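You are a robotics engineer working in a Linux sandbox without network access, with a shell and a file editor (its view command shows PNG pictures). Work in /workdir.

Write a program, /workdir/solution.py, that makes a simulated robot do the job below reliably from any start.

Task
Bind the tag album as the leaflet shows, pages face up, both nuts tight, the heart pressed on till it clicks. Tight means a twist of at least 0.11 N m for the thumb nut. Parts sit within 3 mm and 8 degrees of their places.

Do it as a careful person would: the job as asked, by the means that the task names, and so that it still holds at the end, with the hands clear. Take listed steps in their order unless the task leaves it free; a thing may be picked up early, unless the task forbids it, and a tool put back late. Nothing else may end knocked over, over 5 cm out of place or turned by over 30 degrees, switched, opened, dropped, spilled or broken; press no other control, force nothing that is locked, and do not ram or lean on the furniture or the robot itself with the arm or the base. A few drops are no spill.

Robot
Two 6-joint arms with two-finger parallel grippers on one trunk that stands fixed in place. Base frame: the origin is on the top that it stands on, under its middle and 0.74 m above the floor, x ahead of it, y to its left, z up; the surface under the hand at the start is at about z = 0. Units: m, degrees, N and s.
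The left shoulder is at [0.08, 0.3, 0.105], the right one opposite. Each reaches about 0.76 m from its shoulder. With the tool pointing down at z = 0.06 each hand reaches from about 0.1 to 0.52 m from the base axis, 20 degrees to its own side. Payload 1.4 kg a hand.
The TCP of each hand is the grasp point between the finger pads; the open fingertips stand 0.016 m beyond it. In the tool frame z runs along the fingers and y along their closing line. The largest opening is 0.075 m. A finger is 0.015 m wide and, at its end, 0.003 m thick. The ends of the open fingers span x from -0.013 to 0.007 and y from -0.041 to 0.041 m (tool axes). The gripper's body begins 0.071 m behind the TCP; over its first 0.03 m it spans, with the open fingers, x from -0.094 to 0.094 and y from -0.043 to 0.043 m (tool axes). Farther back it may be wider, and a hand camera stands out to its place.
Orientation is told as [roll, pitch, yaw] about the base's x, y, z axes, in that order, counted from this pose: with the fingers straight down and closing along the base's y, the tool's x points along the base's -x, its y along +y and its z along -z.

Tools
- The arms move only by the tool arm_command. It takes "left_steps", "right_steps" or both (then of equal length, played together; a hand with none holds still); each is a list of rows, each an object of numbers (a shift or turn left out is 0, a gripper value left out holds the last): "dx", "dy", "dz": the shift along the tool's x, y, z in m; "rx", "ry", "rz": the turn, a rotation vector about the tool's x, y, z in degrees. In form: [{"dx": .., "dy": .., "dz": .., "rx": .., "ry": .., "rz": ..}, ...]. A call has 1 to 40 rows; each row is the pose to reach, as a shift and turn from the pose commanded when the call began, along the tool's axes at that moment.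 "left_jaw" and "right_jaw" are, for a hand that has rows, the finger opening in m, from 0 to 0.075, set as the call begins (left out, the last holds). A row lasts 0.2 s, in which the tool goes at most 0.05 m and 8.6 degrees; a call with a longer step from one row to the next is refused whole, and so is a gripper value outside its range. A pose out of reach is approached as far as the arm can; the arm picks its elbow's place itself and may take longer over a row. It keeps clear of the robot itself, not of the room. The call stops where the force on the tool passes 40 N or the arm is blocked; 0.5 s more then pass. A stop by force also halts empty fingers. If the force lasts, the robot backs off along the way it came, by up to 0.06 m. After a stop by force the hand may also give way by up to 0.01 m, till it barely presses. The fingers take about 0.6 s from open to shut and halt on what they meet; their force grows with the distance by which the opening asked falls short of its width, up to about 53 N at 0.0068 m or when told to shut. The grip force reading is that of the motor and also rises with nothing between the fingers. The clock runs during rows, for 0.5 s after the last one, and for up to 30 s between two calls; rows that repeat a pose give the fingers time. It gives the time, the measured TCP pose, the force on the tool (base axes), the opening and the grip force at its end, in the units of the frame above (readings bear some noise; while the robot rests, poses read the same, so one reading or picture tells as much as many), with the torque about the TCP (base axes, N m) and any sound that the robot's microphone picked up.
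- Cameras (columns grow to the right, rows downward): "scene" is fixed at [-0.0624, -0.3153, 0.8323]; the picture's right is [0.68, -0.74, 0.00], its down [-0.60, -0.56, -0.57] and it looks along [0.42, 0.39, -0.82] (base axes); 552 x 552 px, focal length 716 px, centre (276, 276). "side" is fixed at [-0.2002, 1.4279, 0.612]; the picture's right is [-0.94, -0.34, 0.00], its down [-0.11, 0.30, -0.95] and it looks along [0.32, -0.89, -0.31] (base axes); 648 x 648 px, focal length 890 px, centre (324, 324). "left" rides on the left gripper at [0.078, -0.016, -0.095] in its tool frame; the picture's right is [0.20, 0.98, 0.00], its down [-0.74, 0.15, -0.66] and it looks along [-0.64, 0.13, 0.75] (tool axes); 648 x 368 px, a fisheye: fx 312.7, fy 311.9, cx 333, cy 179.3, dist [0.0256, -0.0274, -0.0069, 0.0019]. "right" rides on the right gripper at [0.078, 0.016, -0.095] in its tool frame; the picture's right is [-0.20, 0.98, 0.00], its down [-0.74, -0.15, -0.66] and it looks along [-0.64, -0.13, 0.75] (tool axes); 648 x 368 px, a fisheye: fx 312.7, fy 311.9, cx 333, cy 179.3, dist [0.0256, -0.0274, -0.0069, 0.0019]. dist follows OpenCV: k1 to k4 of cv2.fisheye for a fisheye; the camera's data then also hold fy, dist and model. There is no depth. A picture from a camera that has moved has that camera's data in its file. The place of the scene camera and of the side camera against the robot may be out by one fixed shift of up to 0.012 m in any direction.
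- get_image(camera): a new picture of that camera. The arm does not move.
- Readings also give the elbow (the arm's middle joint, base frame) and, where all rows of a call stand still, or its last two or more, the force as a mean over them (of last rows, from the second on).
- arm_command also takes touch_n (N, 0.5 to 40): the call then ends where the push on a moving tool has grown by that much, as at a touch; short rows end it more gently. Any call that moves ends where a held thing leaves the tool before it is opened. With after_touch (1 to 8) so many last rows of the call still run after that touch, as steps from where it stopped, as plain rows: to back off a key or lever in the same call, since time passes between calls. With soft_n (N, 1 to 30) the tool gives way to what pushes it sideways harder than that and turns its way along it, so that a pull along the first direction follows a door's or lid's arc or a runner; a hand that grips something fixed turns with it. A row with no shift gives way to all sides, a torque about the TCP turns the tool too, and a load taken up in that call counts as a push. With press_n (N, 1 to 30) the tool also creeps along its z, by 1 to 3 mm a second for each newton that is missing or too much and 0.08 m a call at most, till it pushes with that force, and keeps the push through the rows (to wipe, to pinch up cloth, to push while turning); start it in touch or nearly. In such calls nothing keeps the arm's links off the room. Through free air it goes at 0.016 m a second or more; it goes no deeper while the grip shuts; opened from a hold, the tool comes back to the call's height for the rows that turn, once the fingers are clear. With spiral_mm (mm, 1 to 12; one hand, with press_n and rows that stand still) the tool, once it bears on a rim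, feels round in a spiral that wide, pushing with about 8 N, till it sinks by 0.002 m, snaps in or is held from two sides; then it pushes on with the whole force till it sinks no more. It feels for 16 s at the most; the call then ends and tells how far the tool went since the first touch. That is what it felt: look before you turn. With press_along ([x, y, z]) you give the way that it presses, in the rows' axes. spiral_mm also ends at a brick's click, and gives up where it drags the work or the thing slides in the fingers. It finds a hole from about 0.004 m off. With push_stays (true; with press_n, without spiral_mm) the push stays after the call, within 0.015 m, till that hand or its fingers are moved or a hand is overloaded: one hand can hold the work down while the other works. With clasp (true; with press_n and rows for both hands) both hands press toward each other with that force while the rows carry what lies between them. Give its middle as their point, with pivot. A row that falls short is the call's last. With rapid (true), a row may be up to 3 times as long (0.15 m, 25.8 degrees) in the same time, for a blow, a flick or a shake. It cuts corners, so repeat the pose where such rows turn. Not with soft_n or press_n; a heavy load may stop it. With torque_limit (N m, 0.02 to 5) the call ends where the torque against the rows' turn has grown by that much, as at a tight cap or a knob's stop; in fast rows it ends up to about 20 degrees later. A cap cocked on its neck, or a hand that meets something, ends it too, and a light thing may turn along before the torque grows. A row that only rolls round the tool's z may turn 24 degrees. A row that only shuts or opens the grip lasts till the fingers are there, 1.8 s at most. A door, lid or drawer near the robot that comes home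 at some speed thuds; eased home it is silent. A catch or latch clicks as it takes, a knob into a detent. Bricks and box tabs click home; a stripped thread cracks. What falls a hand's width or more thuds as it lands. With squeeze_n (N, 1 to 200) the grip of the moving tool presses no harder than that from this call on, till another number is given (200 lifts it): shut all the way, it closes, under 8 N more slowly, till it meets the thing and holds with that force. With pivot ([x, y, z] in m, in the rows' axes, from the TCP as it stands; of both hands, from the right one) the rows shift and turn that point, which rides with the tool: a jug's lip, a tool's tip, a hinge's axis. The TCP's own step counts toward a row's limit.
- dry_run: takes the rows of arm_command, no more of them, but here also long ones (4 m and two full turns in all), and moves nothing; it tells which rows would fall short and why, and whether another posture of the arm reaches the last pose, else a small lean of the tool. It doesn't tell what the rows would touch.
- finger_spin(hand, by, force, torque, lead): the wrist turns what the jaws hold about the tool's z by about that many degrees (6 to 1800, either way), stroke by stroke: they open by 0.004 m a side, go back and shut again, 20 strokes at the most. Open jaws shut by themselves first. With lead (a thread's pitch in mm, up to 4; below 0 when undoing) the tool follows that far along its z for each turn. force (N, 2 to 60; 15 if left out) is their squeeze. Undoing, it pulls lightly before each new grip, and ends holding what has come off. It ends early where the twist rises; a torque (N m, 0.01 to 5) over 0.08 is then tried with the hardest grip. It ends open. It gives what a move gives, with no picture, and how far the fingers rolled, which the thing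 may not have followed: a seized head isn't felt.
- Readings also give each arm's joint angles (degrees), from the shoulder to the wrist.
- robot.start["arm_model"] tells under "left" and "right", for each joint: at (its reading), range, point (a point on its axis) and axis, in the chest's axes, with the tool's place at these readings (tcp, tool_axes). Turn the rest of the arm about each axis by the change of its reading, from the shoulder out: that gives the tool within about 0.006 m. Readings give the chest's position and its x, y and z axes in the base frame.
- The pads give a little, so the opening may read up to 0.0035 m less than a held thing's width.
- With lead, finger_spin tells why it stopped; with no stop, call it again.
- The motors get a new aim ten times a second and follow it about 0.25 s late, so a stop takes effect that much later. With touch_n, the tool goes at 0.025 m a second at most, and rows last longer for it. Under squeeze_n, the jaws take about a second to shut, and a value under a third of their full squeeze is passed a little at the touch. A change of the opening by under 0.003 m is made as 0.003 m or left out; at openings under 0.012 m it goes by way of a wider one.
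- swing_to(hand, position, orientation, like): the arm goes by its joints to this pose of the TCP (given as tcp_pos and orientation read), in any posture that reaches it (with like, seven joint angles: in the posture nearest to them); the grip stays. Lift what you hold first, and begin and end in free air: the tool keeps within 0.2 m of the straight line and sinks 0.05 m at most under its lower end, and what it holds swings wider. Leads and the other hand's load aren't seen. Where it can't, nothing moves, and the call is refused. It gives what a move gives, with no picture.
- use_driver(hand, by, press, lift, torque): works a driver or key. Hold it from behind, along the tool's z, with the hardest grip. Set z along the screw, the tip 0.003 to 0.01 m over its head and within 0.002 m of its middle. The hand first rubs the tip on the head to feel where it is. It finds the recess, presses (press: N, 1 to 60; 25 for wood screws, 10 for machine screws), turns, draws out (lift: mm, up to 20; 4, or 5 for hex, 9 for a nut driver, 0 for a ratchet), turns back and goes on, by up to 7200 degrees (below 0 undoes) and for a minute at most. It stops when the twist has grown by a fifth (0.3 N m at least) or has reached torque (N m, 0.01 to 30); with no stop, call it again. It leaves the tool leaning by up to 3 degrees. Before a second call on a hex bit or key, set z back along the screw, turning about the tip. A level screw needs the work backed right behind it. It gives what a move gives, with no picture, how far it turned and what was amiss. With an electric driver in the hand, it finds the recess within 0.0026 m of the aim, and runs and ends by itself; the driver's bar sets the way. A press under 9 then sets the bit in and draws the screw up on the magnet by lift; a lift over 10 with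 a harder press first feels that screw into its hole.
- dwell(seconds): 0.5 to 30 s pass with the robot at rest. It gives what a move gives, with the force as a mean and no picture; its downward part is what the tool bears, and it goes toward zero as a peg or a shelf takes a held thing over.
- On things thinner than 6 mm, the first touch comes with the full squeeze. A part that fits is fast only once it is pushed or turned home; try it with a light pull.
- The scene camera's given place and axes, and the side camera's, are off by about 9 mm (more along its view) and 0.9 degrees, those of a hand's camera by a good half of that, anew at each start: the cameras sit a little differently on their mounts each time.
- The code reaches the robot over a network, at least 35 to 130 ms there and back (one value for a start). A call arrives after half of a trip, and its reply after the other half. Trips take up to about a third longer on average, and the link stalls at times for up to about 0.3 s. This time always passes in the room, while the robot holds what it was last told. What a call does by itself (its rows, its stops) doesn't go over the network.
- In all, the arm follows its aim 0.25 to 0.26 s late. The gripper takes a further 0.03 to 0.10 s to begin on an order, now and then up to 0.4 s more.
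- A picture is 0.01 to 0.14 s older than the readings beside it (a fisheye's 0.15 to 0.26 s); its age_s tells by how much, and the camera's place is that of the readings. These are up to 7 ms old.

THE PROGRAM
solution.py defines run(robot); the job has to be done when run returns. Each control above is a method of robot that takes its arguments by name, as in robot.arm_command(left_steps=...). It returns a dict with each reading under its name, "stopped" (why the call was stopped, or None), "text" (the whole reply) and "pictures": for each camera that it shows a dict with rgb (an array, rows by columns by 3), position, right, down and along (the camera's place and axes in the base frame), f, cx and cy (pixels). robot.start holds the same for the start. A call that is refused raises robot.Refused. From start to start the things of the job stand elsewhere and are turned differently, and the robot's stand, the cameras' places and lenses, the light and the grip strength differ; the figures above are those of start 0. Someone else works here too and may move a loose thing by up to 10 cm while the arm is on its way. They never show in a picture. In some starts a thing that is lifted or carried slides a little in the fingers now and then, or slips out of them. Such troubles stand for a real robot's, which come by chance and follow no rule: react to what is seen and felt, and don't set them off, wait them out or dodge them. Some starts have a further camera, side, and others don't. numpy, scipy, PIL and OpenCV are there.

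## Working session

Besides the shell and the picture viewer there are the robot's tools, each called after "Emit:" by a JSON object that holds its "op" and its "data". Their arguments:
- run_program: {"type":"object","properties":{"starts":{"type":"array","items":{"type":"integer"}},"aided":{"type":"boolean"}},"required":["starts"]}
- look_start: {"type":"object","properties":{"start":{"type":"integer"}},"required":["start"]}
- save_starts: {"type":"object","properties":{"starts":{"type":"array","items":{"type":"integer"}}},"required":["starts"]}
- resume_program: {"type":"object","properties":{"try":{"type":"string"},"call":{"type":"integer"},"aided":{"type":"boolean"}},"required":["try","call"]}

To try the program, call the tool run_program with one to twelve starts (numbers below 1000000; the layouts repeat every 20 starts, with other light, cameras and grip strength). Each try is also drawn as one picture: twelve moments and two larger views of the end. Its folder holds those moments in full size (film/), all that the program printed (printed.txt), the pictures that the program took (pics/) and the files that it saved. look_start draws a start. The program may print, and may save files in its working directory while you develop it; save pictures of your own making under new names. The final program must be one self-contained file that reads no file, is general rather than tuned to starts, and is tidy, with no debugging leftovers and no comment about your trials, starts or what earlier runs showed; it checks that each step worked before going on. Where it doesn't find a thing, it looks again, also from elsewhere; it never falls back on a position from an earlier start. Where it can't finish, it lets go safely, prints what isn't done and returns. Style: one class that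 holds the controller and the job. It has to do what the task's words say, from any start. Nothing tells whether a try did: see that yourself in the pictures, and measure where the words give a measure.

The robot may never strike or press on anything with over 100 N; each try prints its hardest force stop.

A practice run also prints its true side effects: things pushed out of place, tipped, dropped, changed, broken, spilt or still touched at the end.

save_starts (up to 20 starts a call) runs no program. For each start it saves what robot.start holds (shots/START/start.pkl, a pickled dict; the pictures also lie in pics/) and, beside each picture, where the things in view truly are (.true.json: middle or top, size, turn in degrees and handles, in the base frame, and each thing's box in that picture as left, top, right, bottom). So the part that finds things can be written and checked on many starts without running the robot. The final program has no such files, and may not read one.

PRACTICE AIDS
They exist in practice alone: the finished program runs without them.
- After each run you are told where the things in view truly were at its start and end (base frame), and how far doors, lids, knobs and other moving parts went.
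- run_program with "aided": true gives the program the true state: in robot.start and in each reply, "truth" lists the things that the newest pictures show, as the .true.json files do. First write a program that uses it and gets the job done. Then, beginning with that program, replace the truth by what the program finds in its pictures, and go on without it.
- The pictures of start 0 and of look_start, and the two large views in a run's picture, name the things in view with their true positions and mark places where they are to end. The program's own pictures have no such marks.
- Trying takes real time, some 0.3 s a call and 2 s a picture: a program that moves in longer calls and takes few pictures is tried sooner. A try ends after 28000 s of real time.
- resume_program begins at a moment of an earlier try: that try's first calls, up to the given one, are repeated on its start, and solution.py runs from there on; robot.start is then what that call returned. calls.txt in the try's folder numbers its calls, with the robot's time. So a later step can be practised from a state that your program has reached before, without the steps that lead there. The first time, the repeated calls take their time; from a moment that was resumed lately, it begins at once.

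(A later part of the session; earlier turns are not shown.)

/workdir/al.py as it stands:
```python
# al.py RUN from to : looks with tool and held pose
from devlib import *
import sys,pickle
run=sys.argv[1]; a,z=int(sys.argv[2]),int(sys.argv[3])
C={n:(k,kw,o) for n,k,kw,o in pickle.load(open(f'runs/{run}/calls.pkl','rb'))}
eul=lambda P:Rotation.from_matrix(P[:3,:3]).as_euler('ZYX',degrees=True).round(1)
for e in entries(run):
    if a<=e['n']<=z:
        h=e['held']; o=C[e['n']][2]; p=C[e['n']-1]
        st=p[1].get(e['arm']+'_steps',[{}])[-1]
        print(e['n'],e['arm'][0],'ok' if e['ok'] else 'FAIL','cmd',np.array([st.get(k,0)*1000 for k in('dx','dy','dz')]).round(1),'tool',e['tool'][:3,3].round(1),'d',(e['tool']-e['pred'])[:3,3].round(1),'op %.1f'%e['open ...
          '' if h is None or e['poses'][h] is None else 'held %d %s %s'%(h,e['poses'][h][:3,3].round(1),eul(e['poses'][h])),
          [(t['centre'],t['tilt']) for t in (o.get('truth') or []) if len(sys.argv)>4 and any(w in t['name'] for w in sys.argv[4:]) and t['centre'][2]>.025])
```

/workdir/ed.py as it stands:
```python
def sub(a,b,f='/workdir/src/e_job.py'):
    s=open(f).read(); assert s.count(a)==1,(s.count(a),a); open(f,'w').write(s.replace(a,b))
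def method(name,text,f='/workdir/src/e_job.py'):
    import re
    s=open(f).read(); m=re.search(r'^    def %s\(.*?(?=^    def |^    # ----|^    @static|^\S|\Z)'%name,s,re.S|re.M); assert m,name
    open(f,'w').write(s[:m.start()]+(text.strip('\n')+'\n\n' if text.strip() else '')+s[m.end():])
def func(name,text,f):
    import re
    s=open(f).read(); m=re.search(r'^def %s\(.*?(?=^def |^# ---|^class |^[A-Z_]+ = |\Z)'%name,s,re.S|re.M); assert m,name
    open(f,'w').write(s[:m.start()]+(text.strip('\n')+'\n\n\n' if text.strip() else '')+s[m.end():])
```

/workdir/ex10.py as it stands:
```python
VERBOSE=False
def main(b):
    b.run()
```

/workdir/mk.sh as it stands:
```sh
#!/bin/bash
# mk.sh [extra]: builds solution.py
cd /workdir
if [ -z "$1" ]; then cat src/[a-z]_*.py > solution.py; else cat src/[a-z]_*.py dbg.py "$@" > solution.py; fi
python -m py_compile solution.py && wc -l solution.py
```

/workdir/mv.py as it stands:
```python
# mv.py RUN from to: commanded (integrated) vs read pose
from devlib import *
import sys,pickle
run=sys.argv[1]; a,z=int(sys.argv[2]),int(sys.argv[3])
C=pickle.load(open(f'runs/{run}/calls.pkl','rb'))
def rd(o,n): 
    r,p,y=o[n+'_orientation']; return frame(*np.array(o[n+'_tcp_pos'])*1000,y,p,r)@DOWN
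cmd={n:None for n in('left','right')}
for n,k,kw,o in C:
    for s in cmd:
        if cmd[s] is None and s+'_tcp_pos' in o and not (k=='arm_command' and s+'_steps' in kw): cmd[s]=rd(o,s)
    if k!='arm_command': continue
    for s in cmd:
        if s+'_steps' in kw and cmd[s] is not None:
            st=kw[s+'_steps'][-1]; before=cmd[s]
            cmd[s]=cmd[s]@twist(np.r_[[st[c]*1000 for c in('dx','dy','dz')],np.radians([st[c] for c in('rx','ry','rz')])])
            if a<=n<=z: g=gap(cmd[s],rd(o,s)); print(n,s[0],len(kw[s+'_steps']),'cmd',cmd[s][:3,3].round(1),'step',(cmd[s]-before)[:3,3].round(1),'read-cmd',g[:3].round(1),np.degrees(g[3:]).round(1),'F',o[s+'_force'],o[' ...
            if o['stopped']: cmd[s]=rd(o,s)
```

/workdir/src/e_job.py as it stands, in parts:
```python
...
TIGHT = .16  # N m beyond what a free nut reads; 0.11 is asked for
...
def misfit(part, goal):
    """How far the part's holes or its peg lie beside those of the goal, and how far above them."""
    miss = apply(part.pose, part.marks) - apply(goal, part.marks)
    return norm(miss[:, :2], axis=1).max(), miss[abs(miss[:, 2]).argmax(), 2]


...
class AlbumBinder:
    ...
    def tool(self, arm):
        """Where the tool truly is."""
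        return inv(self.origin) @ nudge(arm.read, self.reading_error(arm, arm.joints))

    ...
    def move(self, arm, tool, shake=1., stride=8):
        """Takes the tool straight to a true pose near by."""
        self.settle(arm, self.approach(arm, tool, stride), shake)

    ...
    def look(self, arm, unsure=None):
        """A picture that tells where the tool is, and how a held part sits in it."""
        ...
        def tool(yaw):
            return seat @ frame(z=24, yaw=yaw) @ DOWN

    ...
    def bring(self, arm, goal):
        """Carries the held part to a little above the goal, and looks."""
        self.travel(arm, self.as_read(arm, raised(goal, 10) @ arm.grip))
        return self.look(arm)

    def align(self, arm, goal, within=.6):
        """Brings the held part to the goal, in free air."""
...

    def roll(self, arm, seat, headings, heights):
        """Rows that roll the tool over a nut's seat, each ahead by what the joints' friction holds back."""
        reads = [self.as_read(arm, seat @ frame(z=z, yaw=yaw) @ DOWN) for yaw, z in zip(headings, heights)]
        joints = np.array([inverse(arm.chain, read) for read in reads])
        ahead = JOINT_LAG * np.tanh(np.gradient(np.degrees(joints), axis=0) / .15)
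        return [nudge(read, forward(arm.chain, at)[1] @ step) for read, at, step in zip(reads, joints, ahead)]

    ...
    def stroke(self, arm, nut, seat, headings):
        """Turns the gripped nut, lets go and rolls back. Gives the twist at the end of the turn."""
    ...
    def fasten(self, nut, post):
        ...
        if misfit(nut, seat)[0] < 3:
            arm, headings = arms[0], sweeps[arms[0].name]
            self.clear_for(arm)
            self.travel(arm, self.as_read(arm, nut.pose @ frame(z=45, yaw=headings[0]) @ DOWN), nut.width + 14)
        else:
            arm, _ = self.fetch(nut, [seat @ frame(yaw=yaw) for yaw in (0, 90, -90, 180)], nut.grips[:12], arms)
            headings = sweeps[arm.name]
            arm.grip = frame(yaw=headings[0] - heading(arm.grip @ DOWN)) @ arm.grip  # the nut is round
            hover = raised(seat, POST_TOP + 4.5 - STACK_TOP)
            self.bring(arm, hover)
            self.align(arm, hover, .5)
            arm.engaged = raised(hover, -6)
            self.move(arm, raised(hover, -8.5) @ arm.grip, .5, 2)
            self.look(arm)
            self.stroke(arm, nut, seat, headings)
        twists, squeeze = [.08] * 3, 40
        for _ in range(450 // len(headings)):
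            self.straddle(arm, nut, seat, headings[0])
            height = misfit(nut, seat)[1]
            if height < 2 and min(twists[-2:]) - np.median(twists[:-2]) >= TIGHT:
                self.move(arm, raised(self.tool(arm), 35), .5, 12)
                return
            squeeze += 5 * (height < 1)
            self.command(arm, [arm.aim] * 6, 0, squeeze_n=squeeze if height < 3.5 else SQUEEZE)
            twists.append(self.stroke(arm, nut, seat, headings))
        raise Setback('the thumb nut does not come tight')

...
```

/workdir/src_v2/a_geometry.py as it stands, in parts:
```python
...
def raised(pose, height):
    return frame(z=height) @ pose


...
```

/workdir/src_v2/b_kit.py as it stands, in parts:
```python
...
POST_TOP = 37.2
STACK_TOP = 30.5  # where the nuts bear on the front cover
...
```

```bash
cd /workdir; cat > /tmp/e2.py <<'E'
from ed import *
sub("""            hover = raised(seat, POST_TOP + 4.5 - STACK_TOP)
            self.bring(arm, hover)
            self.align(arm, hover, .5)
            arm.engaged = raised(hover, -6)
            self.move(arm, raised(hover, -8.5) @ arm.grip, .5, 2)
            self.look(arm)
            self.stroke(arm, nut, seat, headings)
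""","""            self.start_thread(arm, raised(seat, POST_TOP - 1 - STACK_TOP))
            self.stroke(arm, nut, seat, headings)
""")
sub("""    def roll(self, arm, seat, headings, heights):""",'''    def start_thread(self, arm, tip):
        """Sets the held nut on a post's tip. Once the thread has taken it, lifting it would lift the album."""
        self.bring(arm, raised(tip, 10))
        self.align(arm, raised(tip, 10), .7)
        arm.engaged = tip
        for _ in range(3):
            self.move(arm, raised(tip, -1.5) @ arm.grip, .5, 2)
            self.look(arm)
            beside, above = misfit(arm.held, tip)
            if beside < 1.6 and above < 2:
                break

    def roll(self, arm, seat, headings, heights):''')
sub("""            height = misfit(nut, seat)[1]
            if height < 2 and min(twists[-2:]) - np.median(twists[:-2]) >= TIGHT:
                self.move(arm, raised(self.tool(arm), 35), .5, 12)
                return
            squeeze += 5 * (height < 1)
""","""            before, height = height, misfit(nut, seat)[1]
            tight = np.array(twists[-2:]) - np.median(twists[:-2]) >= TIGHT
            if height < 2 and tight.all():
                self.move(arm, raised(self.tool(arm), 35), .5, 12)
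                return
            squeeze += 5 * (before < .5 and not tight[-1])
""")
sub("twists, squeeze = [.08] * 3, 40","twists, squeeze, height = [.08] * 3, 40, np.inf")
E
python /tmp/e2.py; ./mk.sh ex10.py
```

```text
1433 solution.py
```

Emit:
{"op": "run_program", "data": {"starts": [2,3,6,7,15], "aided": true}}

```text
start 2: the program ran to its end; ended at 798 s after 259 calls; force stops 0; side effects: none; picture: runs/033_start2/film.png
truly, at the start (base frame, m): spine strip middle [0.207, 0.055, 0.021], turned 0.0 degrees; album page middle [0.277, 0.37, 0.022], turned -90.0 degrees; spine strip middle [0.207, 0.009, 0.021], turned 0.0 degrees; album page middle [0.177, 0.37, 0.022], turned -90.0 degrees; spine strip middle [0.207, -0.037, 0.021], turned 0.0 degrees; album page middle [0.372, 0.37, 0.022], turned -90.0 degrees; spine strip middle [0.207, -0.083, 0.021], turned 0.0 degrees; album front cover middle [0.367, -0.025, 0.023], turned -90.0 degrees; thumb nut middle [0.303, 0.108, 0.017], turned 170.0 degrees; thumb nut middle [0.37, 0.224, 0.017], turned 163.0 degrees; heart brad middle [0.376, 0.106, 0.018], turned 38.0 degrees; folded teal t-shirt middle [0.232, -0.234, 0.03], turned -89.0 degrees; folded teal t-shirt middle [0.238, -0.229, 0.01], turned -91.0 degrees; album kit board middle [0.272, 0.17, 0.01], turned -90.0 degrees; album leaflet middle [0.545, 0.135, 0.133], turned -88.0 degrees; album back cover middle [0.237, 0.17, 0.029], turned -90.0 degrees
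truly, at the end (base frame, m): spine strip middle [0.239, 0.17, 0.017], turned -91.0 degrees; album page middle [0.221, 0.171, 0.025], turned -91.0 degrees; spine strip middle [0.241, 0.17, 0.024], turned -91.0 degrees; album page middle [0.224, 0.169, 0.041], turned -91.0 degrees; spine strip middle [0.207, -0.037, 0.021], turned 0.0 degrees; album page middle [0.372, 0.37, 0.022], turned -90.0 degrees; spine strip middle [0.207, -0.083, 0.021], turned 0.0 degrees; album front cover middle [0.367, -0.025, 0.023], turned -90.0 degrees; thumb nut middle [0.303, 0.108, 0.017], turned 170.0 degrees; thumb nut middle [0.37, 0.224, 0.017], turned 163.0 degrees; heart brad middle [0.376, 0.106, 0.018], turned 38.0 degrees; folded teal t-shirt middle [0.232, -0.234, 0.03], turned -89.0 degrees; folded teal t-shirt middle [0.238, -0.229, 0.01], turned -91.0 degrees; yellow t-shirt middle [0.264, 0.583, 0.037], its own corners (two of the hem, then the upper outer ends) [[0.278, 0.534, 0.005], [0.218, 0.552, 0.006], [0.177, 0.581, 0.005], [0.277, 0.618, 0.006]], the middle of its top edge [0.218, 0.565, 0.051], 18% lying open; t-shirt basket middle [0.252, 0.58, 0.033], turned 0.0 degrees; album back cover middle [0.223, 0.17, 0.033], turned -91.0 degrees
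 strip call 59 t 157
TAKE 61 spine strip left grip [ 0.   0.  17.7] [-90.   0.   0.]
  held: opening 15.2 grip [ 0.13 -0.05 17.9 ] [-89.87   0.19  -0.38]
== blue page call 81 t 211
TAKE 92 blue page left grip [  0.   -14.31  14.51] [90. 24. -0.]
  held: opening 55.5 grip [  0.06 -14.41  14.41] [89.9  24.13 -0.08]
Setback: the blue page is not where it was put [119].
  search 121 blue page None
  search 123 blue page None
  search 126 blue page None
  search 128 blue page None
  search 131 blue page None
  search 133 blue page None
  search 135 blue page None
  search 137 blue page None
  search 140 blue page None
  search 142 blue page None
  search 144 blue page None
  search 146 blue page None
Setback: the blue page is nowhere to be seen [146].
  search 149 blue page None
  search 151 blue page None
  search 154 blue page None
  search 156 blue page None
  search 159 blue page None
  search 161 blue page None
  search 163 blue page None
  search 165 blue page None
  search 168 blue page None
  search 170 blue page None
  search 172 blue page None
  search 174 blue page None
Setback: the blue page is nowhere to be seen [174].
  search 177 blue page None
  search 179 blue page None
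  search 182 blue page None
  search 184 blue page None
  search 187 blue page None
  search 189 blue page None
  search 191 blue page None
  search 193 blue page None
  search 196 blue page None
  search 198 blue page None
  search 200 blue page None
  search 202 blue page None
Setback: the blue page is nowhere to be seen [202].
  search 205 blue page None
  search 207 blue page None
  search 210 blue page None
  search 212 blue page None
  search 215 blue page None
  search 217 blue page None
  search 219 blue page None
  search 221 blue page None
  search 224 blue page None
  search 226 blue page None
  search 228 blue page None
  search 230 blue page None
Setback: the blue page is nowhere to be seen [230].
  search 233 blue page None
  search 235 blue page None
  search 238 blue page None
  search 240 blue page None
  search 243 blue page None
  search 245 blue page None
  search 247 blue page None
  search 249 blue page None
  search 252 blue page None
  search 254 blue page None
  search 256 blue page None
  search 258 blue page None
Setback: the blue page is nowhere to be seen [258].
Stopping: the blue page could not be put in its place [258].
Not in place: blue page, spine strip, pink page, spine strip, front cover, thumb nut, thumb nut, heart.
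cpu 109.675057554 t 797.9

start 3: the program ran to its end; ended at 511 s after 240 calls; force stops 0; side effects: none; picture: runs/033_start3/film.png
truly, at the start (base frame, m): spine strip middle [0.257, -0.045, 0.021], turned 0.0 degrees; album page middle [0.327, 0.27, 0.022], turned -90.0 degrees; spine strip middle [0.257, -0.091, 0.021], turned 0.0 degrees; album page middle [0.227, 0.27, 0.022], turned -90.0 degrees; spine strip middle [0.257, -0.137, 0.021], turned 0.0 degrees; album page middle [0.422, 0.27, 0.022], turned -90.0 degrees; spine strip middle [0.257, -0.183, 0.021], turned 0.0 degrees; album front cover middle [0.417, -0.125, 0.023], turned -90.0 degrees; thumb nut middle [0.38, 0.162, 0.017], turned -80.0 degrees; thumb nut middle [0.341, -0.091, 0.017], turned 103.0 degrees; heart brad middle [0.46, 0.146, 0.018], turned -24.0 degrees; folded teal t-shirt middle [0.282, -0.334, 0.03], turned -89.0 degrees; folded teal t-shirt middle [0.288, -0.329, 0.01], turned -91.0 degrees; yellow t-shirt middle [0.314, 0.483, 0.037], its own corners (two of the hem, then the upper outer ends) [[0.328, 0.434, 0.005], [0.268, 0.452, 0.006], [0.227, 0.481, 0.005], [0.327, 0.518, 0.006]], the middle of its top edge [0.268, 0.465, 0.051], 18% lying open; t-shirt basket middle [0.302, 0.48, 0.033], turned 0.0 degrees; album kit board middle [0.322, 0.07, 0.01], turned -90.0 degrees
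truly, at the end (base frame, m): spine strip middle [0.307, 0.07, 0.015], turned -90.0 degrees; album page middle [0.288, 0.07, 0.021], turned -90.0 degrees; spine strip middle [0.307, 0.07, 0.022], turned -90.0 degrees; album page middle [0.287, 0.071, 0.028], turned -90.0 degrees; spine strip middle [0.307, 0.071, 0.042], turned 90.0 degrees; album page middle [0.422, 0.27, 0.022], turned -90.0 degrees; spine strip middle [0.257, -0.183, 0.021], turned 0.0 degrees; album front cover middle [0.417, -0.125, 0.023], turned -90.0 degrees; thumb nut middle [0.38, 0.162, 0.017], turned -80.0 degrees; thumb nut middle [0.341, -0.091, 0.017], turned 103.0 degrees; heart brad middle [0.46, 0.146, 0.018], turned -24.0 degrees; folded teal t-shirt middle [0.282, -0.334, 0.03], turned -89.0 degrees; yellow t-shirt middle [0.314, 0.483, 0.037], its own corners (two of the hem, then the upper outer ends) [[0.328, 0.434, 0.005], [0.268, 0.452, 0.006], [0.227, 0.481, 0.005], [0.327, 0.518, 0.006]], the middle of its top edge [0.268, 0.465, 0.051], 18% lying open; folded teal t-shirt middle [0.288, -0.329, 0.01], turned -91.0 degrees; t-shirt basket middle [0.302, 0.48, 0.033], turned 0.0 degrees; album back cover middle [0.288, 0.071, 0.029], turned -90.0 degrees
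  search 5 thumb nut (array([  18.85, -161.17,    0.  ]), 0)
  search 5 thumb nut (array([58.36, 91.82,  0.  ]), 0)
  search 5 heart (array([136.94,  74.38,   5.26]), 66)
== spine strip call 10 t 37
TAKE 13 spine strip left grip [ 0.   0.  17.7] [-90.   0.   0.]
  held: opening 15.2 grip [ 0.3  -0.02 17.97] [-90.09  -0.18  -0.27]
== green page call 31 t 94
TAKE 33 green page left grip [  0. -20.  15.] [-90.   0.   0.]
  held: opening 55.5 grip [  0.13 -20.48  14.18] [-89.77  -0.22   0.16]
== spine strip call 53 t 143
TAKE 55 spine strip left grip [-0.    2.91 18.47] [-90. -12.   0.]
  held: opening 15.2 grip [ 0.24  2.17 17.43] [-89.86 -12.27   0.35]
PRESS 81 spine strip (np.float64(0.26133971013419943), np.float64(2.3632226428272443))
  after (np.float64(0.8948480281013699), np.float64(0.5661407040303761))
== blue page call 95 t 243
TAKE 97 blue page left grip [  0. -20.  15.] [-90.   0.   0.]
  held: opening 55.5 grip [  0.09 -20.1   14.98] [-89.9   -0.07   0.36]
== spine strip call 119 t 297
TAKE 122 spine strip right grip [-0.    2.91 18.47] [-90. -12.   0.]
  held: opening 15.2 grip [-0.1   2.22 17.37] [-90.19 -12.12   0.34]
Setback: the spine strip catches on the posts [167].
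PRESS 171 spine strip (np.float64(2.2670373811128606), np.float64(13.700950017166502))
  after (np.float64(1.9484507361259196), np.float64(15.698888836209413))
Setback: the spine strip does not lie flat on the stack [187].
PRESS 187 spine strip (np.float64(1.9484507361259196), np.float64(15.698888836209413))
Setback: the spine strip is not where it was put [201].
  search 203 spine strip (array([-5.21, -4.5 , -0.  ]), 0)
Setback: the spine strip is out of reach [216].
Setback: the spine strip is out of reach [228].
Setback: the spine strip is out of reach [240].
Stopping: the spine strip could not be put in its place [240].
Not in place: spine strip, pink page, spine strip, front cover, thumb nut, thumb nut, heart.
cpu 33.895292729 t 508.2

start 6: the program ran to its end; ended at 357 s after 122 calls; force stops 0; side effects: none; picture: runs/033_start6/film.png
truly, at the start (base frame, m): spine strip middle [0.307, -0.145, 0.021], turned 0.0 degrees; album page middle [0.377, 0.17, 0.022], turned -90.0 degrees; spine strip middle [0.307, -0.191, 0.021], turned 0.0 degrees; album page middle [0.277, 0.17, 0.022], turned -90.0 degrees; spine strip middle [0.307, -0.237, 0.021], turned 0.0 degrees; album page middle [0.472, 0.17, 0.022], turned -90.0 degrees; spine strip middle [0.307, -0.283, 0.021], turned 0.0 degrees; album front cover middle [0.467, -0.225, 0.023], turned -90.0 degrees; thumb nut middle [0.367, 0.062, 0.017], turned 151.0 degrees; thumb nut middle [0.502, -0.091, 0.017], turned 30.0 degrees; heart brad middle [0.493, -0.045, 0.018], turned 126.0 degrees; yellow t-shirt middle [0.364, 0.383, 0.037], its own corners (two of the hem, then the upper outer ends) [[0.378, 0.334, 0.005], [0.318, 0.352, 0.006], [0.277, 0.381, 0.005], [0.377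, 0.418, 0.006]], the middle of its top edge [0.318, 0.365, 0.051], 18% lying open; t-shirt basket middle [0.352, 0.38, 0.033], turned 0.0 degrees; folded teal t-shirt middle [0.332, -0.434, 0.03], turned -89.0 degrees; folded teal t-shirt middle [0.338, -0.429, 0.01], turned -91.0 degrees; album kit board middle [0.372, -0.03, 0.01], turned -90.0 degrees
truly, at the end (base frame, m): spine strip middle [0.356, -0.03, 0.016], turned 90.0 degrees; album page middle [0.337, -0.03, 0.021], turned -90.0 degrees; spine strip middle [0.313, -0.183, 0.021], turned 8.0 degrees; album page middle [0.277, 0.17, 0.022], turned -90.0 degrees; spine strip middle [0.307, -0.237, 0.021], turned 0.0 degrees; album page middle [0.472, 0.17, 0.022], turned -90.0 degrees; spine strip middle [0.307, -0.283, 0.021], turned 0.0 degrees; album front cover middle [0.467, -0.225, 0.023], turned -90.0 degrees; thumb nut middle [0.367, 0.062, 0.017], turned 151.0 degrees; thumb nut middle [0.502, -0.091, 0.017], turned 30.0 degrees; heart brad middle [0.493, -0.045, 0.018], turned 126.0 degrees; folded teal t-shirt middle [0.332, -0.434, 0.03], turned -89.0 degrees; yellow t-shirt middle [0.364, 0.383, 0.037], its own corners (two of the hem, then the upper outer ends) [[0.378, 0.334, 0.005], [0.318, 0.352, 0.006], [0.277, 0.381, 0.005], [0.377, 0.418, 0.006]], the middle of its top edge [0.318, 0.365, 0.051], 18% lying open; t-shirt basket middle [0.352, 0.38, 0.033], turned 0.0 degrees; folded teal t-shirt middle [0.338, -0.429, 0.01], turned -91.0 degrees; album back cover middle [0.337, -0.03, 0.029], turned -90.0 degrees
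  search 5 thumb nut (array([-4.7 , 91.91,  0.  ]), 0)
  search 5 thumb nut None
  search 5 heart (array([117.44, -20.03,   5.28]), 67)
  search 7 thumb nut (array([129.67, -61.46,  -0.  ]), 0)
== spine strip call 12 t 43
TAKE 14 spine strip right grip [ 0.   0.  17.7] [-90.   0.   0.]
  held: opening 15.1 grip [-0.06  0.05 17.05] [-89.9   -0.23   0.35]
== green page call 42 t 113
TAKE 45 green page left grip [ -0.   -35.09  15.77] [-90. -12.   0.]
  held: opening 55.4 grip [ -0.11 -36.29  16.26] [-89.92 -12.11   0.35]
== spine strip call 65 t 173
TAKE 68 spine strip right grip [ 0.   0.  17.7] [-90.   0.   0.]
  held: opening 15.1 grip [ 0.02 -0.06 18.07] [-89.85  -0.19   0.19]
   [76 arm_command] stopped in row 8 (right hand): the held thing left the tool; the commanded pose is now the measured one | right joints allow a turn about the tool's z of: [110.0, -130.0] / stopped in row 8 (right hand): the held thing left the tool; the commanded pose is now the measured one
Setback: the right arm was stopped: stopped in row 8 (right hand): the held thing left the tool; the commanded pose is now the measured one [76].
  search 79 spine strip (array([ -56.02, -164.95,   -0.  ]), -82)
TAKE 82 spine strip right grip [ 0.   0.  17.7] [90.  0.  0.]
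Setback: the spine strip is no longer where it was [84].
  search 88 spine strip (array([ -55.91, -165.03,    0.  ]), -82)
TAKE 91 spine strip right grip [ 0.   0.  17.7] [90.  0.  0.]
Setback: the spine strip is no longer where it was [93].
  search 97 spine strip (array([ -55.78, -165.01,    0.  ]), -82)
TAKE 100 spine strip right grip [ 0.   0.  17.7] [90.  0.  0.]
Setback: the spine strip is no longer where it was [102].
  search 106 spine strip (array([ -55.77, -164.87,   -0.  ]), -82)
TAKE 109 spine strip right grip [ 0.   0.  17.7] [90.  0.  0.]
Setback: the spine strip is no longer where it was [111].
  search 115 spine strip (array([ -55.82, -164.87,   -0.  ]), -82)
TAKE 118 spine strip right grip [ 0.   0.  17.7] [90.  0.  0.]
Setback: the spine strip is no longer where it was [120].
Stopping: the spine strip could not be put in its place [120].
Not in place: spine strip, blue page, spine strip, pink page, spine strip, front cover, thumb nut, thumb nut, heart.
cpu 26.276009104 t 357.2

start 7: the program ran to its end; ended at 456 s after 181 calls; force stops 1, the hardest at 40 N; side effects: none; picture: runs/033_start7/film.png
truly, at the start (base frame, m): spine strip middle [0.307, -0.095, 0.021], turned 0.0 degrees; album page middle [0.377, 0.22, 0.022], turned -90.0 degrees; spine strip middle [0.307, -0.141, 0.021], turned 0.0 degrees; album page middle [0.277, 0.22, 0.022], turned -90.0 degrees; spine strip middle [0.307, -0.187, 0.021], turned 0.0 degrees; album page middle [0.472, 0.22, 0.022], turned -90.0 degrees; spine strip middle [0.307, -0.233, 0.021], turned 0.0 degrees; album front cover middle [0.467, -0.175, 0.023], turned -90.0 degrees; thumb nut middle [0.506, 0.001, 0.017], turned -163.0 degrees; thumb nut middle [0.5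, 0.092, 0.017], turned -81.0 degrees; heart brad middle [0.407, -0.073, 0.018], turned 151.0 degrees; folded teal t-shirt middle [0.332, -0.384, 0.03], turned -89.0 degrees; folded teal t-shirt middle [0.338, -0.379, 0.01], turned -91.0 degrees; yellow t-shirt middle [0.364, 0.433, 0.037], its own corners (two of the hem, then the upper outer ends) [[0.378, 0.384, 0.005], [0.318, 0.402, 0.006], [0.277, 0.431, 0.005], [0.377, 0.468, 0.006]], the middle of its top edge [0.318, 0.415, 0.051], 18% lying open; t-shirt basket middle [0.352, 0.43, 0.033], turned 0.0 degrees; album kit board middle [0.372, 0.02, 0.01], turned -90.0 degrees
truly, at the end (base frame, m): spine strip middle [0.356, 0.02, 0.016], turned -90.0 degrees; album page middle [0.338, 0.02, 0.021], turned -90.0 degrees; spine strip middle [0.357, 0.021, 0.042], turned 90.0 degrees; album page middle [0.277, 0.22, 0.022], turned -90.0 degrees; spine strip middle [0.307, -0.187, 0.021], turned 0.0 degrees; album page middle [0.472, 0.22, 0.022], turned -90.0 degrees; spine strip middle [0.307, -0.233, 0.021], turned 0.0 degrees; album front cover middle [0.467, -0.175, 0.023], turned -90.0 degrees; thumb nut middle [0.506, 0.001, 0.017], turned -164.0 degrees; thumb nut middle [0.5, 0.092, 0.017], turned -82.0 degrees; heart brad middle [0.407, -0.073, 0.018], turned 151.0 degrees; folded teal t-shirt middle [0.332, -0.384, 0.03], turned -89.0 degrees; yellow t-shirt middle [0.364, 0.433, 0.037], its own corners (two of the hem, then the upper outer ends) [[0.378, 0.384, 0.005], [0.318, 0.402, 0.006], [0.277, 0.431, 0.005], [0.377, 0.468, 0.006]], the middle of its top edge [0.318, 0.415, 0.051], 18% lying open; folded teal t-shirt middle [0.338, -0.379, 0.01], turned -91.0 degrees; t-shirt basket middle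 [0.352, 0.43, 0.033], turned 0.0 degrees; album back cover middle [0.338, 0.02, 0.029], turned -90.0 degrees
.49, -94.46,   3.35]), -119)
== spine strip call 10 t 37
TAKE 13 spine strip left grip [-0.    2.91 18.47] [-90. -12.   0.]
  held: opening 15.1 grip [-0.09  3.05 19.34] [-90.11 -11.9    0.34]
PRESS 43 spine strip (np.float64(0.5725021173228976), np.float64(3.0065936856985473))
  after (np.float64(0.35665818764918583), np.float64(-0.5908481392243337))
== green page call 57 t 156
TAKE 59 green page left grip [  0. -20.  15.] [-90.   0.   0.]
  held: opening 55.2 grip [ -0.05 -19.85  15.41] [-89.99  -0.03   0.07]
== spine strip call 77 t 205
TAKE 80 spine strip right grip [-0.    2.91 18.47] [-90. -12.   0.]
  held: opening 15.2 grip [-0.1   2.98 17.95] [-89.98 -12.27  -0.04]
Setback: the spine strip has shifted in the fingers [113].
   [114 arm_command] stopped in row 1 (right hand): the force on the tool passed its limit at 40 N (the readings are from after the stop); the commanded pose is now the measured one | right joints allow a turn about the tool's z of: [170.0, -70.0] / stops so far: 1, the hardest at 40 N / stopped in row 1 (right hand): the force on the tool passed its limit at 40 N (the readings are from after the stop); the commanded pose is now the measured one
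PRESS 116 spine strip (np.float64(0.5808928936306904), np.float64(21.198486047203826))
  after (np.float64(0.4558816951306015), np.float64(9.017572118371696))
Setback: the spine strip does not lie flat on the stack [132].
PRESS 132 spine strip (np.float64(0.4558816951306015), np.float64(9.017572118371696))
  after (np.float64(0.44807829656390946), np.float64(9.286062115617398))
Setback: the spine strip does not lie flat on the stack [144].
PRESS 144 spine strip (np.float64(0.44807829656390946), np.float64(9.286062115617398))
  after (np.float64(0.401710381518255), np.float64(8.90448670097846))
Setback: the spine strip does not lie flat on the stack [156].
PRESS 156 spine strip (np.float64(0.401710381518255), np.float64(8.90448670097846))
  after (np.float64(0.4079344217425454), np.float64(9.523881019245152))
Setback: the spine strip does not lie flat on the stack [167].
PRESS 167 spine strip (np.float64(0.4079344217425454), np.float64(9.523881019245152))
  after (np.float64(0.3738354049817426), np.float64(8.94316266376046))
Setback: the spine strip does not lie flat on the stack [179].
Stopping: the spine strip could not be put in its place [179].
Not in place: spine strip, blue page, spine strip, pink page, spine strip, front cover, thumb nut, thumb nut, heart.
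cpu 24.178280372 t 455.9

start 15: the program ran to its end; ended at 207 s after 86 calls; force stops 0; side effects: album strip is still touched; album back is still touched; picture: runs/033_start15/film.png
truly, at the start (base frame, m): spine strip middle [0.257, -0.145, 0.021], turned 0.0 degrees; album page middle [0.327, 0.17, 0.022], turned -90.0 degrees; spine strip middle [0.257, -0.191, 0.021], turned 0.0 degrees; album page middle [0.227, 0.17, 0.022], turned -90.0 degrees; spine strip middle [0.257, -0.237, 0.021], turned 0.0 degrees; album page middle [0.422, 0.17, 0.022], turned -90.0 degrees; spine strip middle [0.257, -0.283, 0.021], turned 0.0 degrees; album front cover middle [0.417, -0.225, 0.023], turned -90.0 degrees; thumb nut middle [0.47, -0.176, 0.017], turned -83.0 degrees; thumb nut middle [0.308, 0.07, 0.017], turned 51.0 degrees; heart brad middle [0.396, 0.016, 0.018], turned -144.0 degrees; yellow t-shirt middle [0.314, 0.383, 0.037], its own corners (two of the hem, then the upper outer ends) [[0.328, 0.334, 0.005], [0.268, 0.352, 0.006], [0.227, 0.381, 0.005], [0.327, 0.418, 0.006]], the middle of its top edge [0.268, 0.365, 0.051], 18% lying open; t-shirt basket middle [0.302, 0.38, 0.033], turned 0.0 degrees; folded teal t-shirt middle [0.282, -0.434, 0.03], turned -89.0 degrees; folded teal t-shirt middle [0.288, -0.429, 0.01], turned -91.0 degrees; album kit board middle [0.322, -0.03, 0.01], turned -90.0 degrees
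truly, at the end (base frame, m): spine strip middle [0.272, -0.382, 0.153], turned -17.0 degrees; album page middle [0.327, 0.17, 0.022], turned -90.0 degrees; spine strip middle [0.257, -0.191, 0.021], turned 0.0 degrees; album page middle [0.227, 0.17, 0.022], turned -90.0 degrees; spine strip middle [0.257, -0.237, 0.021], turned 0.0 degrees; album page middle [0.422, 0.17, 0.022], turned -90.0 degrees; spine strip middle [0.257, -0.283, 0.021], turned 0.0 degrees; album front cover middle [0.417, -0.225, 0.023], turned -90.0 degrees; thumb nut middle [0.47, -0.176, 0.017], turned -83.0 degrees; thumb nut middle [0.308, 0.07, 0.017], turned 51.0 degrees; heart brad middle [0.396, 0.016, 0.018], turned -144.0 degrees; album back cover middle [0.277, -0.362, 0.163], turned 163.0 degrees; yellow t-shirt middle [0.314, 0.383, 0.037], its own corners (two of the hem, then the upper outer ends) [[0.328, 0.334, 0.005], [0.268, 0.352, 0.006], [0.227, 0.381, 0.005], [0.327, 0.418, 0.006]], the middle of its top edge [0.268, 0.365, 0.051], 18% lying open; folded teal t-shirt middle [0.282, -0.434, 0.03], turned -89.0 degrees; t-shirt basket middle [0.302, 0.38, 0.033], turned 0.0 degrees; folded teal t-shirt middle [0.288, -0.429, 0.01], turned -91.0 degrees
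  search 10 thumb nut (array([-13.48,  99.67,   0.  ]), 0)
  search 10 thumb nut None
  search 10 heart (array([75.37, 44.96,  2.4 ]), -50)
  search 12 thumb nut (array([ 147.21, -144.84,    0.  ]), 0)
== spine strip call 17 t 68
TAKE 19 spine strip right grip [ 0.   0.  17.7] [-90.   0.   0.]
  held: opening 15.4 grip [-0.4  -0.2  17.85] [-89.93  -0.18   0.85]
PRESS 45 spine strip (np.float64(0.7336754885068558), np.float64(22.498280151047695))
Setback: the spine strip is not where it was put [61].
  search 63 spine strip None
  search 65 spine strip (array([170.83, -82.45,   0.  ]), 0)
Setback: the spine strip is out of reach [70].
Setback: the spine strip is out of reach [74].
Setback: the spine strip is out of reach [78].
Setback: the spine strip is out of reach [82].
Setback: the spine strip is out of reach [86].
Stopping: the spine strip could not be put in its place [86].
Not in place: spine strip, green page, spine strip, blue page, spine strip, pink page, spine strip, front cover, thumb nut, thumb nut, heart.
cpu 19.380719586 t 203.4
```

```bash
cd /workdir; python al.py 033_start15 19 62 strip back | cut -c1-230; python mv.py 033_start15 26 60 | cut -c1-170
```

```text
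21 r ok cmd [123.  -38.5  66.3] tool [ -64.  -113.7   50.5] d [0.7 0.9 0.2] op 31.5  [([0.287, -0.03, 0.029], 0)]
23 r ok cmd [ 1.4 -1.1 25.1] tool [ -64.9 -114.6   25. ] d [-0.1  0.2 -0.2] op 31.5  [([0.287, -0.03, 0.029], 0)]
25 r ok cmd [-0.1 -0.3 -0.5] tool [ -64.7 -115.1   25.9] d [ 0.4 -0.   0. ] op 31.5  [([0.287, -0.03, 0.029], 0)]
28 r ok cmd [ -0.6  -0.1 -22.1] tool [ -65.1 -115.4   47.6] d [-0.2 -0.2  0.2] op 15.4 held 5 [ -65.4 -115.2   29.8] [89.9  0.8  0.3] [([0.257, -0.145, 0.042], 0), ([0.287, -0.03, 0.029], 0)]
30 r ok cmd [-51.1 119.4 -19.5] tool [-15.1   1.4  68.3] d [0.  1.4 0.5] op 15.4 held 5 [-15.6   1.1  50.6] [-180.     0.6    0.2] [([0.307, -0.029, 0.062], 1), ([0.287, -0.03, 0.029], 0)]
32 r ok cmd [ 1.5  0.2 10.8] tool [-14.5  -0.3  58.1] d [ 0.2 -0.5  0. ] op 15.4 held 5 [-15.   -0.5  40.3] [179.9   0.3   0.1] [([0.307, -0.03, 0.052], 1), ([0.287, -0.03, 0.029], 0)]
34 r ok cmd [-0.5  0.5  0.3] tool [-15.1   0.4  57.1] d [-0.   0.2 -0.2] op 15.4 held 5 [-15.8   0.2  39.3] [179.7   0.2  -0.1] [([0.306, -0.03, 0.051], 1), ([0.287, -0.03, 0.029], 0)]
36 r ok cmd [0.4 0.1 7.7] tool [-15.8   0.1  49.9] d [-0.2  0.2  0. ] op 15.4 held 5 [-16.6  -0.3  32.5] [-179.8   -0.2    0.1] [([0.306, -0.03, 0.044], 1), ([0.287, -0.03, 0.029], 0)]
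38 r ok cmd [ 0.5 -0.2 25.1] tool [-15.7   0.4  47.2] d [-0.7 -0.   1.4] op 15.4 held 5 [-15.9   0.2  30.7] [180.    2.1   0.6] [([0.307, -0.029, 0.042], 1), ([0.287, -0.03, 0.029], 0)]
40 r ok cmd [ 0.4 -0.7 -2.3] tool [-15.    0.2  47.1] d [ 0.2 -0.1  0.1] op 15.4 held 5 [-15.9   0.   31.1] [179.8  -0.4   0.8] [([0.307, -0.029, 0.042], 2), ([0.288, -0.03, 0.029], 0)]
42 r ok cmd [ 1.3  0.1 22.2] tool [-15.2  -0.9  21. ] d [ 1.2  0.1 -0.8] op 15.4 held 5 [-16.1  -1.1   5.4] [179.8  -0.7   2.5] [([0.287, -0.03, 0.029], 0)]
45 r ok cmd [ -2.2  -4.6 -36.4] tool [-10.   -0.3  39. ] d [ 0.  -0.  -0.7] op 28.3  [([0.305, -0.03, 0.037], 4), ([0.284, -0.03, 0.048], 4)]
51 l ok cmd [0. 0. 0.] tool [-14.9   1.5  64.2] d [0.3 1.5 0.2] op 0.0  [([0.271, -0.382, 0.152], 8), ([0.276, -0.362, 0.163], 10)]
61 l ok cmd [ 0. -0. -0.] tool [-15.9   0.4  62.3] d [-0.2  0.1  0.1] op 44.4  [([0.272, -0.382, 0.153], 8), ([0.276, -0.362, 0.163], 10)]
26 r 6 cmd [ 257.7 -141.3   35.7] step [0. 0. 0.] read-cmd [-0.4 -0.4 -0.2] [0.  0.2 0. ] F [0.6, -0.2, -0.4] 
27 r 18 cmd [ 257.8 -141.6   57.8] step [ 0.1 -0.2 22.1] read-cmd [-0.6 -0.1 -0.8] [-0.   0.3  0.1] F [-1.1, -0.5, 0.1] 
29 r 35 cmd [307.  -21.7  79.2] step [ 49.2 119.9  21.4] read-cmd [-0.1 -0.3 -0.5] [ 0.  0. -0.] F [1.0, 0.0, -1.0] 
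31 r 16 cmd [306.9 -23.   68.4] step [ -0.   -1.3 -10.8] read-cmd [ 0.4 -0.2  0. ] [-0.1 -0.1 -0.1] F [1.1, 0.3, 0.4] 
33 r 14 cmd [306.4 -22.5  68.1] step [-0.5  0.5 -0.3] read-cmd [ 0.3 -0.2 -0.5] [ 0.1  0.  -0.3] F [0.0, 1.0, 0.2] 
35 r 20 cmd [306.3 -22.6  60.4] step [-0.1 -0.2 -7.7] read-cmd [-0.2 -0.5  0. ] [-0.  -0.   0.1] F [0.5, -0.8, 0.0] 
37 r 23 cmd [306.5 -22.5  35.3] step [  0.2   0.2 -25.1] read-cmd [ 0.4 -0.3 21.3] [ 1.  -1.4  0.2] F [-0.3, 0.0, 9.9] 
39 r 14 cmd [307.1 -22.9  37.5] step [ 0.7 -0.4  2.2] read-cmd [ 0.5 -0.1 18.7] [ 0.8 -1.2 -0.1] F [-0.4, -1.0, 8.4] 
41 r 22 cmd [306.3 -23.4  15.3] step [ -0.8  -0.5 -22.2] read-cmd [-0.3 -0.8 15.7] [ 0.2 -0.8 -0.1] F [1.3, 0.4, 7.4] 
43 r 4 cmd [306.3 -23.4  15.3] step [0. 0. 0.] read-cmd [ 4.5 -0.5 17.2] [ 0.2 -2.3 -0.1] F [1.1, 0.5, -0.3] 
44 r 18 cmd [311.9 -23.   51.7] step [ 5.5  0.4 36.4] read-cmd [-0.6 -0.6 -2.1] [-0.3  0.3  0.1] F [-0.3, -0.8, -0.4] 
46 r 38 cmd [ 269.6 -389.9  165.1] step [ -42.3 -366.9  113.4] read-cmd [-0.5  0.1 -0.5] [ 0.   0.3 -0.1] F [-0.7, 0.1, -0.6] 
49 l 40 cmd [307.3 -26.4  75.9] step [  37.1 -416.4  -89.5] read-cmd [0.9 0.1 0.9] [-0.1 -0.3  0.3] F [-0.2, 0.9, -0.6] 
50 l 6 cmd [307.3 -26.4  75.9] step [0. 0. 0.] read-cmd [ 1.4 -0.1  0.7] [-0.  -0.1  0.3] F [0.3, -1.0, -0.5] 
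52 l 17 cmd [306.4 -28.1  60.5] step [ -1.   -1.7 -15.4] read-cmd [ 0.9 -0.3  0.7] [ 0.  -0.1  0. ] F [-0.5, -0.6, 0.7] 
53 l 13 cmd [306.4 -28.1  57.5] step [-0. -0. -3.] read-cmd [ 0.4 -0.2  0.1] [ 0.1 -0.  -0.1] F [0.0, 0.5, -0.6] 
54 l 13 cmd [306.4 -28.1  54.5] step [-0. -0. -3.] read-cmd [0.4 0.6 0.6] [ 0.  -0.1  0. ] F [-0.9, 0.8, -0.7] 
55 l 13 cmd [306.4 -28.1  51.5] step [-0. -0. -3.] read-cmd [ 1.4 -0.3  0.4] [-0.1 -0.2  0. ] F [-0.5, 0.5, 0.5] 
56 l 13 cmd [306.3 -28.1  48.5] step [-0. -0. -3.] read-cmd [ 1.6 -0.2  1.5] [-0.  -0.3  0. ] F [0.1, -0.7, -0.6] 
57 l 13 cmd [306.3 -28.1  45.5] step [-0. -0. -3.] read-cmd [ 1.6 -0.1  0.1] [ 0.  -0.1  0.1] F [1.8, -0.9, 0.2] 
58 l 4 cmd [306.4 -28.1  60.5] step [ 0.  0. 15.] read-cmd [ 1.7 -0.2 -2. ] [ 0.2 -0.   0.1] F [-0.4, 0.0, -1.2] 
59 l 16 cmd [306.6 -27.8  73.9] step [ 0.3  0.3 13.4] read-cmd [1.6 0.1 0.5] [ 0.1 -0.2 -0. ] F [-0.6, 0.8, -0.1] 
60 l 3 cmd [306.6 -27.8  73.9] step [0. 0. 0.] read-cmd [1.3 0.1 0.7] [ 0.2 -0.1 -0. ] F [-0.1, 2.1, -0.9] 
```

```bash
cd /workdir; python al.py 033_start3 128 190 strip | cut -c1-200; python mv.py 033_start3 130 170 | cut -c1-170
```

```text
129 r ok cmd [ -4.7   1.1 -21.2] tool [ -68.4 -206.7   47.5] d [-0.1  0.2  0.1] op 15.2 held 7 [ -66.2 -206.8   30.1] [89.7  0.5  0.2] [([0.256, -0.137, 0.042], 0)]
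131 r ok cmd [-50.6 205.7  -2.8] tool [-14.8  -3.   69. ] d [ 0.9 -0.8  0.3] op 15.2 held 7 [-15.2  -1.1  49.4] [-179.7   -1.2    0.5] [([0.307, 0.07, 0.061], 0)]
133 r ok cmd [1.1 1.  8.9] tool [-15.4  -2.5  57. ] d [ 0.1 -0.1 -0.3] op 15.2 held 7 [-15.3  -0.3  37.4] [179.9  -0.3  -0.2] [([0.307, 0.07, 0.049], 0)]
135 r ok cmd [-0.5  0.6 -1.2] tool [-16.6  -1.3  58.6] d [-0.1 -0.1 -0.3] op 15.2 held 7 [-16.4   0.8  39. ] [-179.9    0.2    0. ] [([0.306, 0.071, 0.051], 0)]
137 r ok cmd [ 0.2 -0.3 -0.6] tool [-15.8  -2.8  60. ] d [-0.5  0.3  0.3] op 15.2 held 7 [-15.7  -0.8  40.4] [179.9   0.    0.2] [([0.306, 0.07, 0.053], 0)]
139 r ok cmd [-0.1 -0.1  0.6] tool [-15.7  -1.4  58.1] d [ 0.6 -0.1 -0.5] op 15.2 held 7 [-15.6   0.8  38.5] [179.9   0.1  -0.1] [([0.306, 0.071, 0.05], 0)]
141 r ok cmd [ 0.1  0.5 -0.9] tool [-15.7  -1.8  62. ] d [ 0.7 -0.4  0.6] op 15.2 held 7 [-15.6   0.5  42.3] [-179.9   -0.2   -0.3] [([0.306, 0.071, 0.054], 0)]
143 r ok cmd [0.4 0.6 1.5] tool [-16.8  -2.9  57.9] d [-0.4  0.3 -0.4] op 15.2 held 7 [-16.6  -0.7  38.1] [-179.9   -0.2    0.2] [([0.305, 0.07, 0.05], 0)]
145 r ok cmd [-0.4 -0.5 -1. ] tool [-16.8  -1.8  59.5] d [-0.2  0.1  0.1] op 15.2 held 7 [-16.7   0.5  39.8] [-180.     0.3    0.2] [([0.305, 0.071, 0.052], 0)]
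147 r ok cmd [ 2.3 -0.5  7.8] tool [-16.4  -2.3  52.1] d [ 0.1 -0.3 -0.2] op 15.2 held 7 [-16.3  -0.1  32.4] [180.   -0.5  -0. ] [([0.305, 0.071, 0.045], 0)]
149 r ok cmd [ 2.8  0.2 12.1] tool [-16.7  -2.4  49.7] d [-0.6  0.2  0.9] op 15.2 held 7 [-16.3  -0.4  30.9] [179.9   1.6   0.3] [([0.306, 0.071, 0.042], 2)]
151 r ok cmd [-0.8 -0.9 -2.1] tool [-15.9  -2.4  49.7] d [ 0.2 -0.2 -0.1] op 15.2 held 7 [-16.2  -0.6  31.1] [179.8  -0.1   0.6] [([0.306, 0.071, 0.042], 0)]
153 r ok cmd [ 2.6 -0.  11.2] tool [-16.1  -2.6  49.5] d [ 0.  -0.5  0.6] op 15.2 held 7 [-16.1  -0.6  31.2] [179.9   0.5   0.4] [([0.306, 0.071, 0.042], 1)]
155 r ok cmd [-0.9 -0.3 -1.8] tool [-15.8  -2.7  49.5] d [-0.1  0.  -0.1] op 15.2 held 7 [-16.1  -0.7  31.2] [179.9  -0.2   0.5] [([0.307, 0.071, 0.042], 0)]
157 r ok cmd [ 2.9 -0.2 10.8] tool [-15.7  -2.8  48.5] d [-0.2  0.   0.7] op 15.2 held 7 [-15.9  -0.6  30.9] [179.9   0.7   0.5] [([0.307, 0.071, 0.042], 0)]
159 r ok cmd [-1.  -0.1 -2.1] tool [-15.5  -2.9  48.5] d [ 0.2 -0.3 -0.1] op 15.2 held 7 [-15.8  -0.7  31.1] [179.9   0.1   0.5] [([0.307, 0.071, 0.042], 0)]
161 r ok cmd [ 2.7  0.  10. ] tool [-15.4  -2.9  47.6] d [ 0.5 -0.2  0.3] op 15.2 held 7 [-15.7  -0.6  30.9] [180.    0.2   0.5] [([0.307, 0.071, 0.042], 0)]
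163 r ok cmd [-1.1  0.2 -2. ] tool [-15.3  -3.   47.5] d [ 0.5 -0.3 -0.2] op 15.2 held 7 [-15.7  -0.7  31. ] [-180.    -0.1    0.5] [([0.307, 0.071, 0.042], 0)]
165 r ok cmd [2.5 0.4 9.1] tool [-15.3  -3.2  47.2] d [ 0.  -0.6  0.9] op 15.2 held 7 [-15.6  -0.9  31.1] [179.9   0.    0.6] [([0.307, 0.071, 0.042], 1)]
167 r ok cmd [-1.4  0.4 -1.7] tool [-15.3  -3.2  47.1] d [ 0.   0.1 -0.2] op 15.2 held 7 [-15.6  -0.9  31.2] [179.9  -0.5   0.6] [([0.307, 0.071, 0.042], 1)]
170 r ok cmd [ -8.6  -0.5 -23.7] tool [-14.1  -0.3  37.9] d [-1.3  1.1 -1.8] op 28.1  [([0.307, 0.071, 0.042], 0)]
177 l ok cmd [0. 0. 0.] tool [-16.2  -1.1  70.1] d [-0.2 -0.8  0.7] op 0.0  [([0.307, 0.071, 0.042], 0)]
187 l ok cmd [0. 0. 0.] tool [-15.9  -0.6  76.4] d [-0.2 -0.5  0.2] op 44.4  [([0.307, 0.071, 0.042], 0)]
130 r 35 cmd [302.9  73.2  82. ] step [ 50.4 204.6  21.7] read-cmd [ 0.3 -0.4  0.7] [-0.2 -0.   0.1] F [-0.3, -0.7, -0.8] 
132 r 15 cmd [301.7  74.4  73.2] step [-1.2  1.2 -8.8] read-cmd [ 0.7 -0.9 -2.1] [-0.2  0.2  0. ] F [-1.0, -0.7, -0.8] 
134 r 14 cmd [301.1  74.6  74.5] step [-0.6  0.1  1.3] read-cmd [ 0.2  0.2 -1.5] [-0.   0.2  0.1] F [1.4, 1.3, 1.3] 
136 r 14 cmd [301.5  74.2  75.1] step [ 0.3 -0.4  0.5] read-cmd [ 1.1 -1.2 -1.1] [-0.3  0.1 -0.1] F [-1.9, -3.3, -0.6] 
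138 r 14 cmd [301.6  74.4  74.5] step [ 0.1  0.2 -0.5] read-cmd [ 0.5  0.2 -1.9] [-0.   0.1 -0. ] F [1.1, 0.7, -0.5] 
140 r 14 cmd [301.1  74.   75.4] step [-0.5 -0.3  0.9] read-cmd [0.3 0.5 0.6] [ 0.  0. -0.] F [1.1, 0.3, 0.7] 
142 r 14 cmd [300.5  74.   73.9] step [-0.6 -0.  -1.6] read-cmd [ 0.2 -0.8 -1.7] [-0.2  0.   0. ] F [0.1, 0.0, 0.3] 
144 r 14 cmd [300.9  74.1  74.9] step [0.5 0.1 1. ] read-cmd [-0.   0.1 -1.2] [ 0.   0.2 -0. ] F [0.1, 0.7, 0.5] 
146 r 20 cmd [301.5  73.9  66.8] step [ 0.5 -0.2 -8.1] read-cmd [-0.3  0.2 -0.3] [-0.1  0.2  0. ] F [0.4, -0.3, -0.8] 
148 r 18 cmd [301.3  74.4  54.4] step [ -0.2   0.5 -12.4] read-cmd [ 0.2 -0.5  8.9] [ 0.6 -0.4 -0. ] F [1.1, 0.6, 3.8] 
150 r 14 cmd [302.2  74.6  56.6] step [0.9 0.2 2.2] read-cmd [-0.2 -0.5  6.8] [ 0.4 -0.2 -0.2] F [-0.7, -1.9, 1.1] 
152 r 18 cmd [302.   75.1  45.1] step [ -0.2   0.5 -11.5] read-cmd [-0.1 -0.7 17.7] [ 0.9 -0.7 -0.2] F [-1.5, -1.8, 5.5] 
154 r 14 cmd [302.4  75.5  47.1] step [0.4 0.4 2. ] read-cmd [-0.1 -1.2 15.8] [ 0.8 -0.5 -0.3] F [-0.1, -1.6, 6.7] 
156 r 18 cmd [302.3  75.8  35.9] step [ -0.1   0.3 -11.2] read-cmd [ 0.2 -1.6 25.5] [ 1.3 -0.8 -0.4] F [-0.6, -0.9, 10.0] 
158 r 14 cmd [302.4  76.2  38.2] step [0.2 0.4 2.3] read-cmd [ 0.2 -1.9 23.3] [ 1.2 -0.9 -0.5] F [-1.0, -1.6, 7.9] 
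160 r 18 cmd [302.   76.5  27.9] step [ -0.4   0.4 -10.3] read-cmd [ 0.2 -2.  32.6] [ 1.5 -1.1 -0.5] F [-1.8, -2.7, 11.5] 
162 r 14 cmd [301.9  77.   30.2] step [-0.1  0.5  2.3] read-cmd [-0.1 -2.2 30.4] [ 1.3 -1.2 -0.5] F [-1.3, -2.4, 11.6] 
164 r 17 cmd [301.2  77.4  20.8] step [-0.7  0.4 -9.4] read-cmd [ 0.6 -2.2 38.7] [ 1.6 -1.4 -0.5] F [-1.0, -3.1, 14.7] 
166 r 14 cmd [300.9  78.2  22.9] step [-0.3  0.8  2.1] read-cmd [ 0.9 -3.1 36.7] [ 1.5 -1.4 -0.5] F [-2.1, -2.6, 14.4] 
168 r 4 cmd [300.9  78.2  22.9] step [-0.  0.  0.] read-cmd [ 1.  -2.4 28. ] [ 1.4 -1.2 -0.5] F [-1.4, -3.4, 8.0] 
169 r 17 cmd [302.3  78.5  48.1] step [ 1.5  0.4 25.2] read-cmd [ 1.7 -1.7  4.1] [-0.2 -0.5 -0.3] F [-0.5, 0.0, 1.1] 
```

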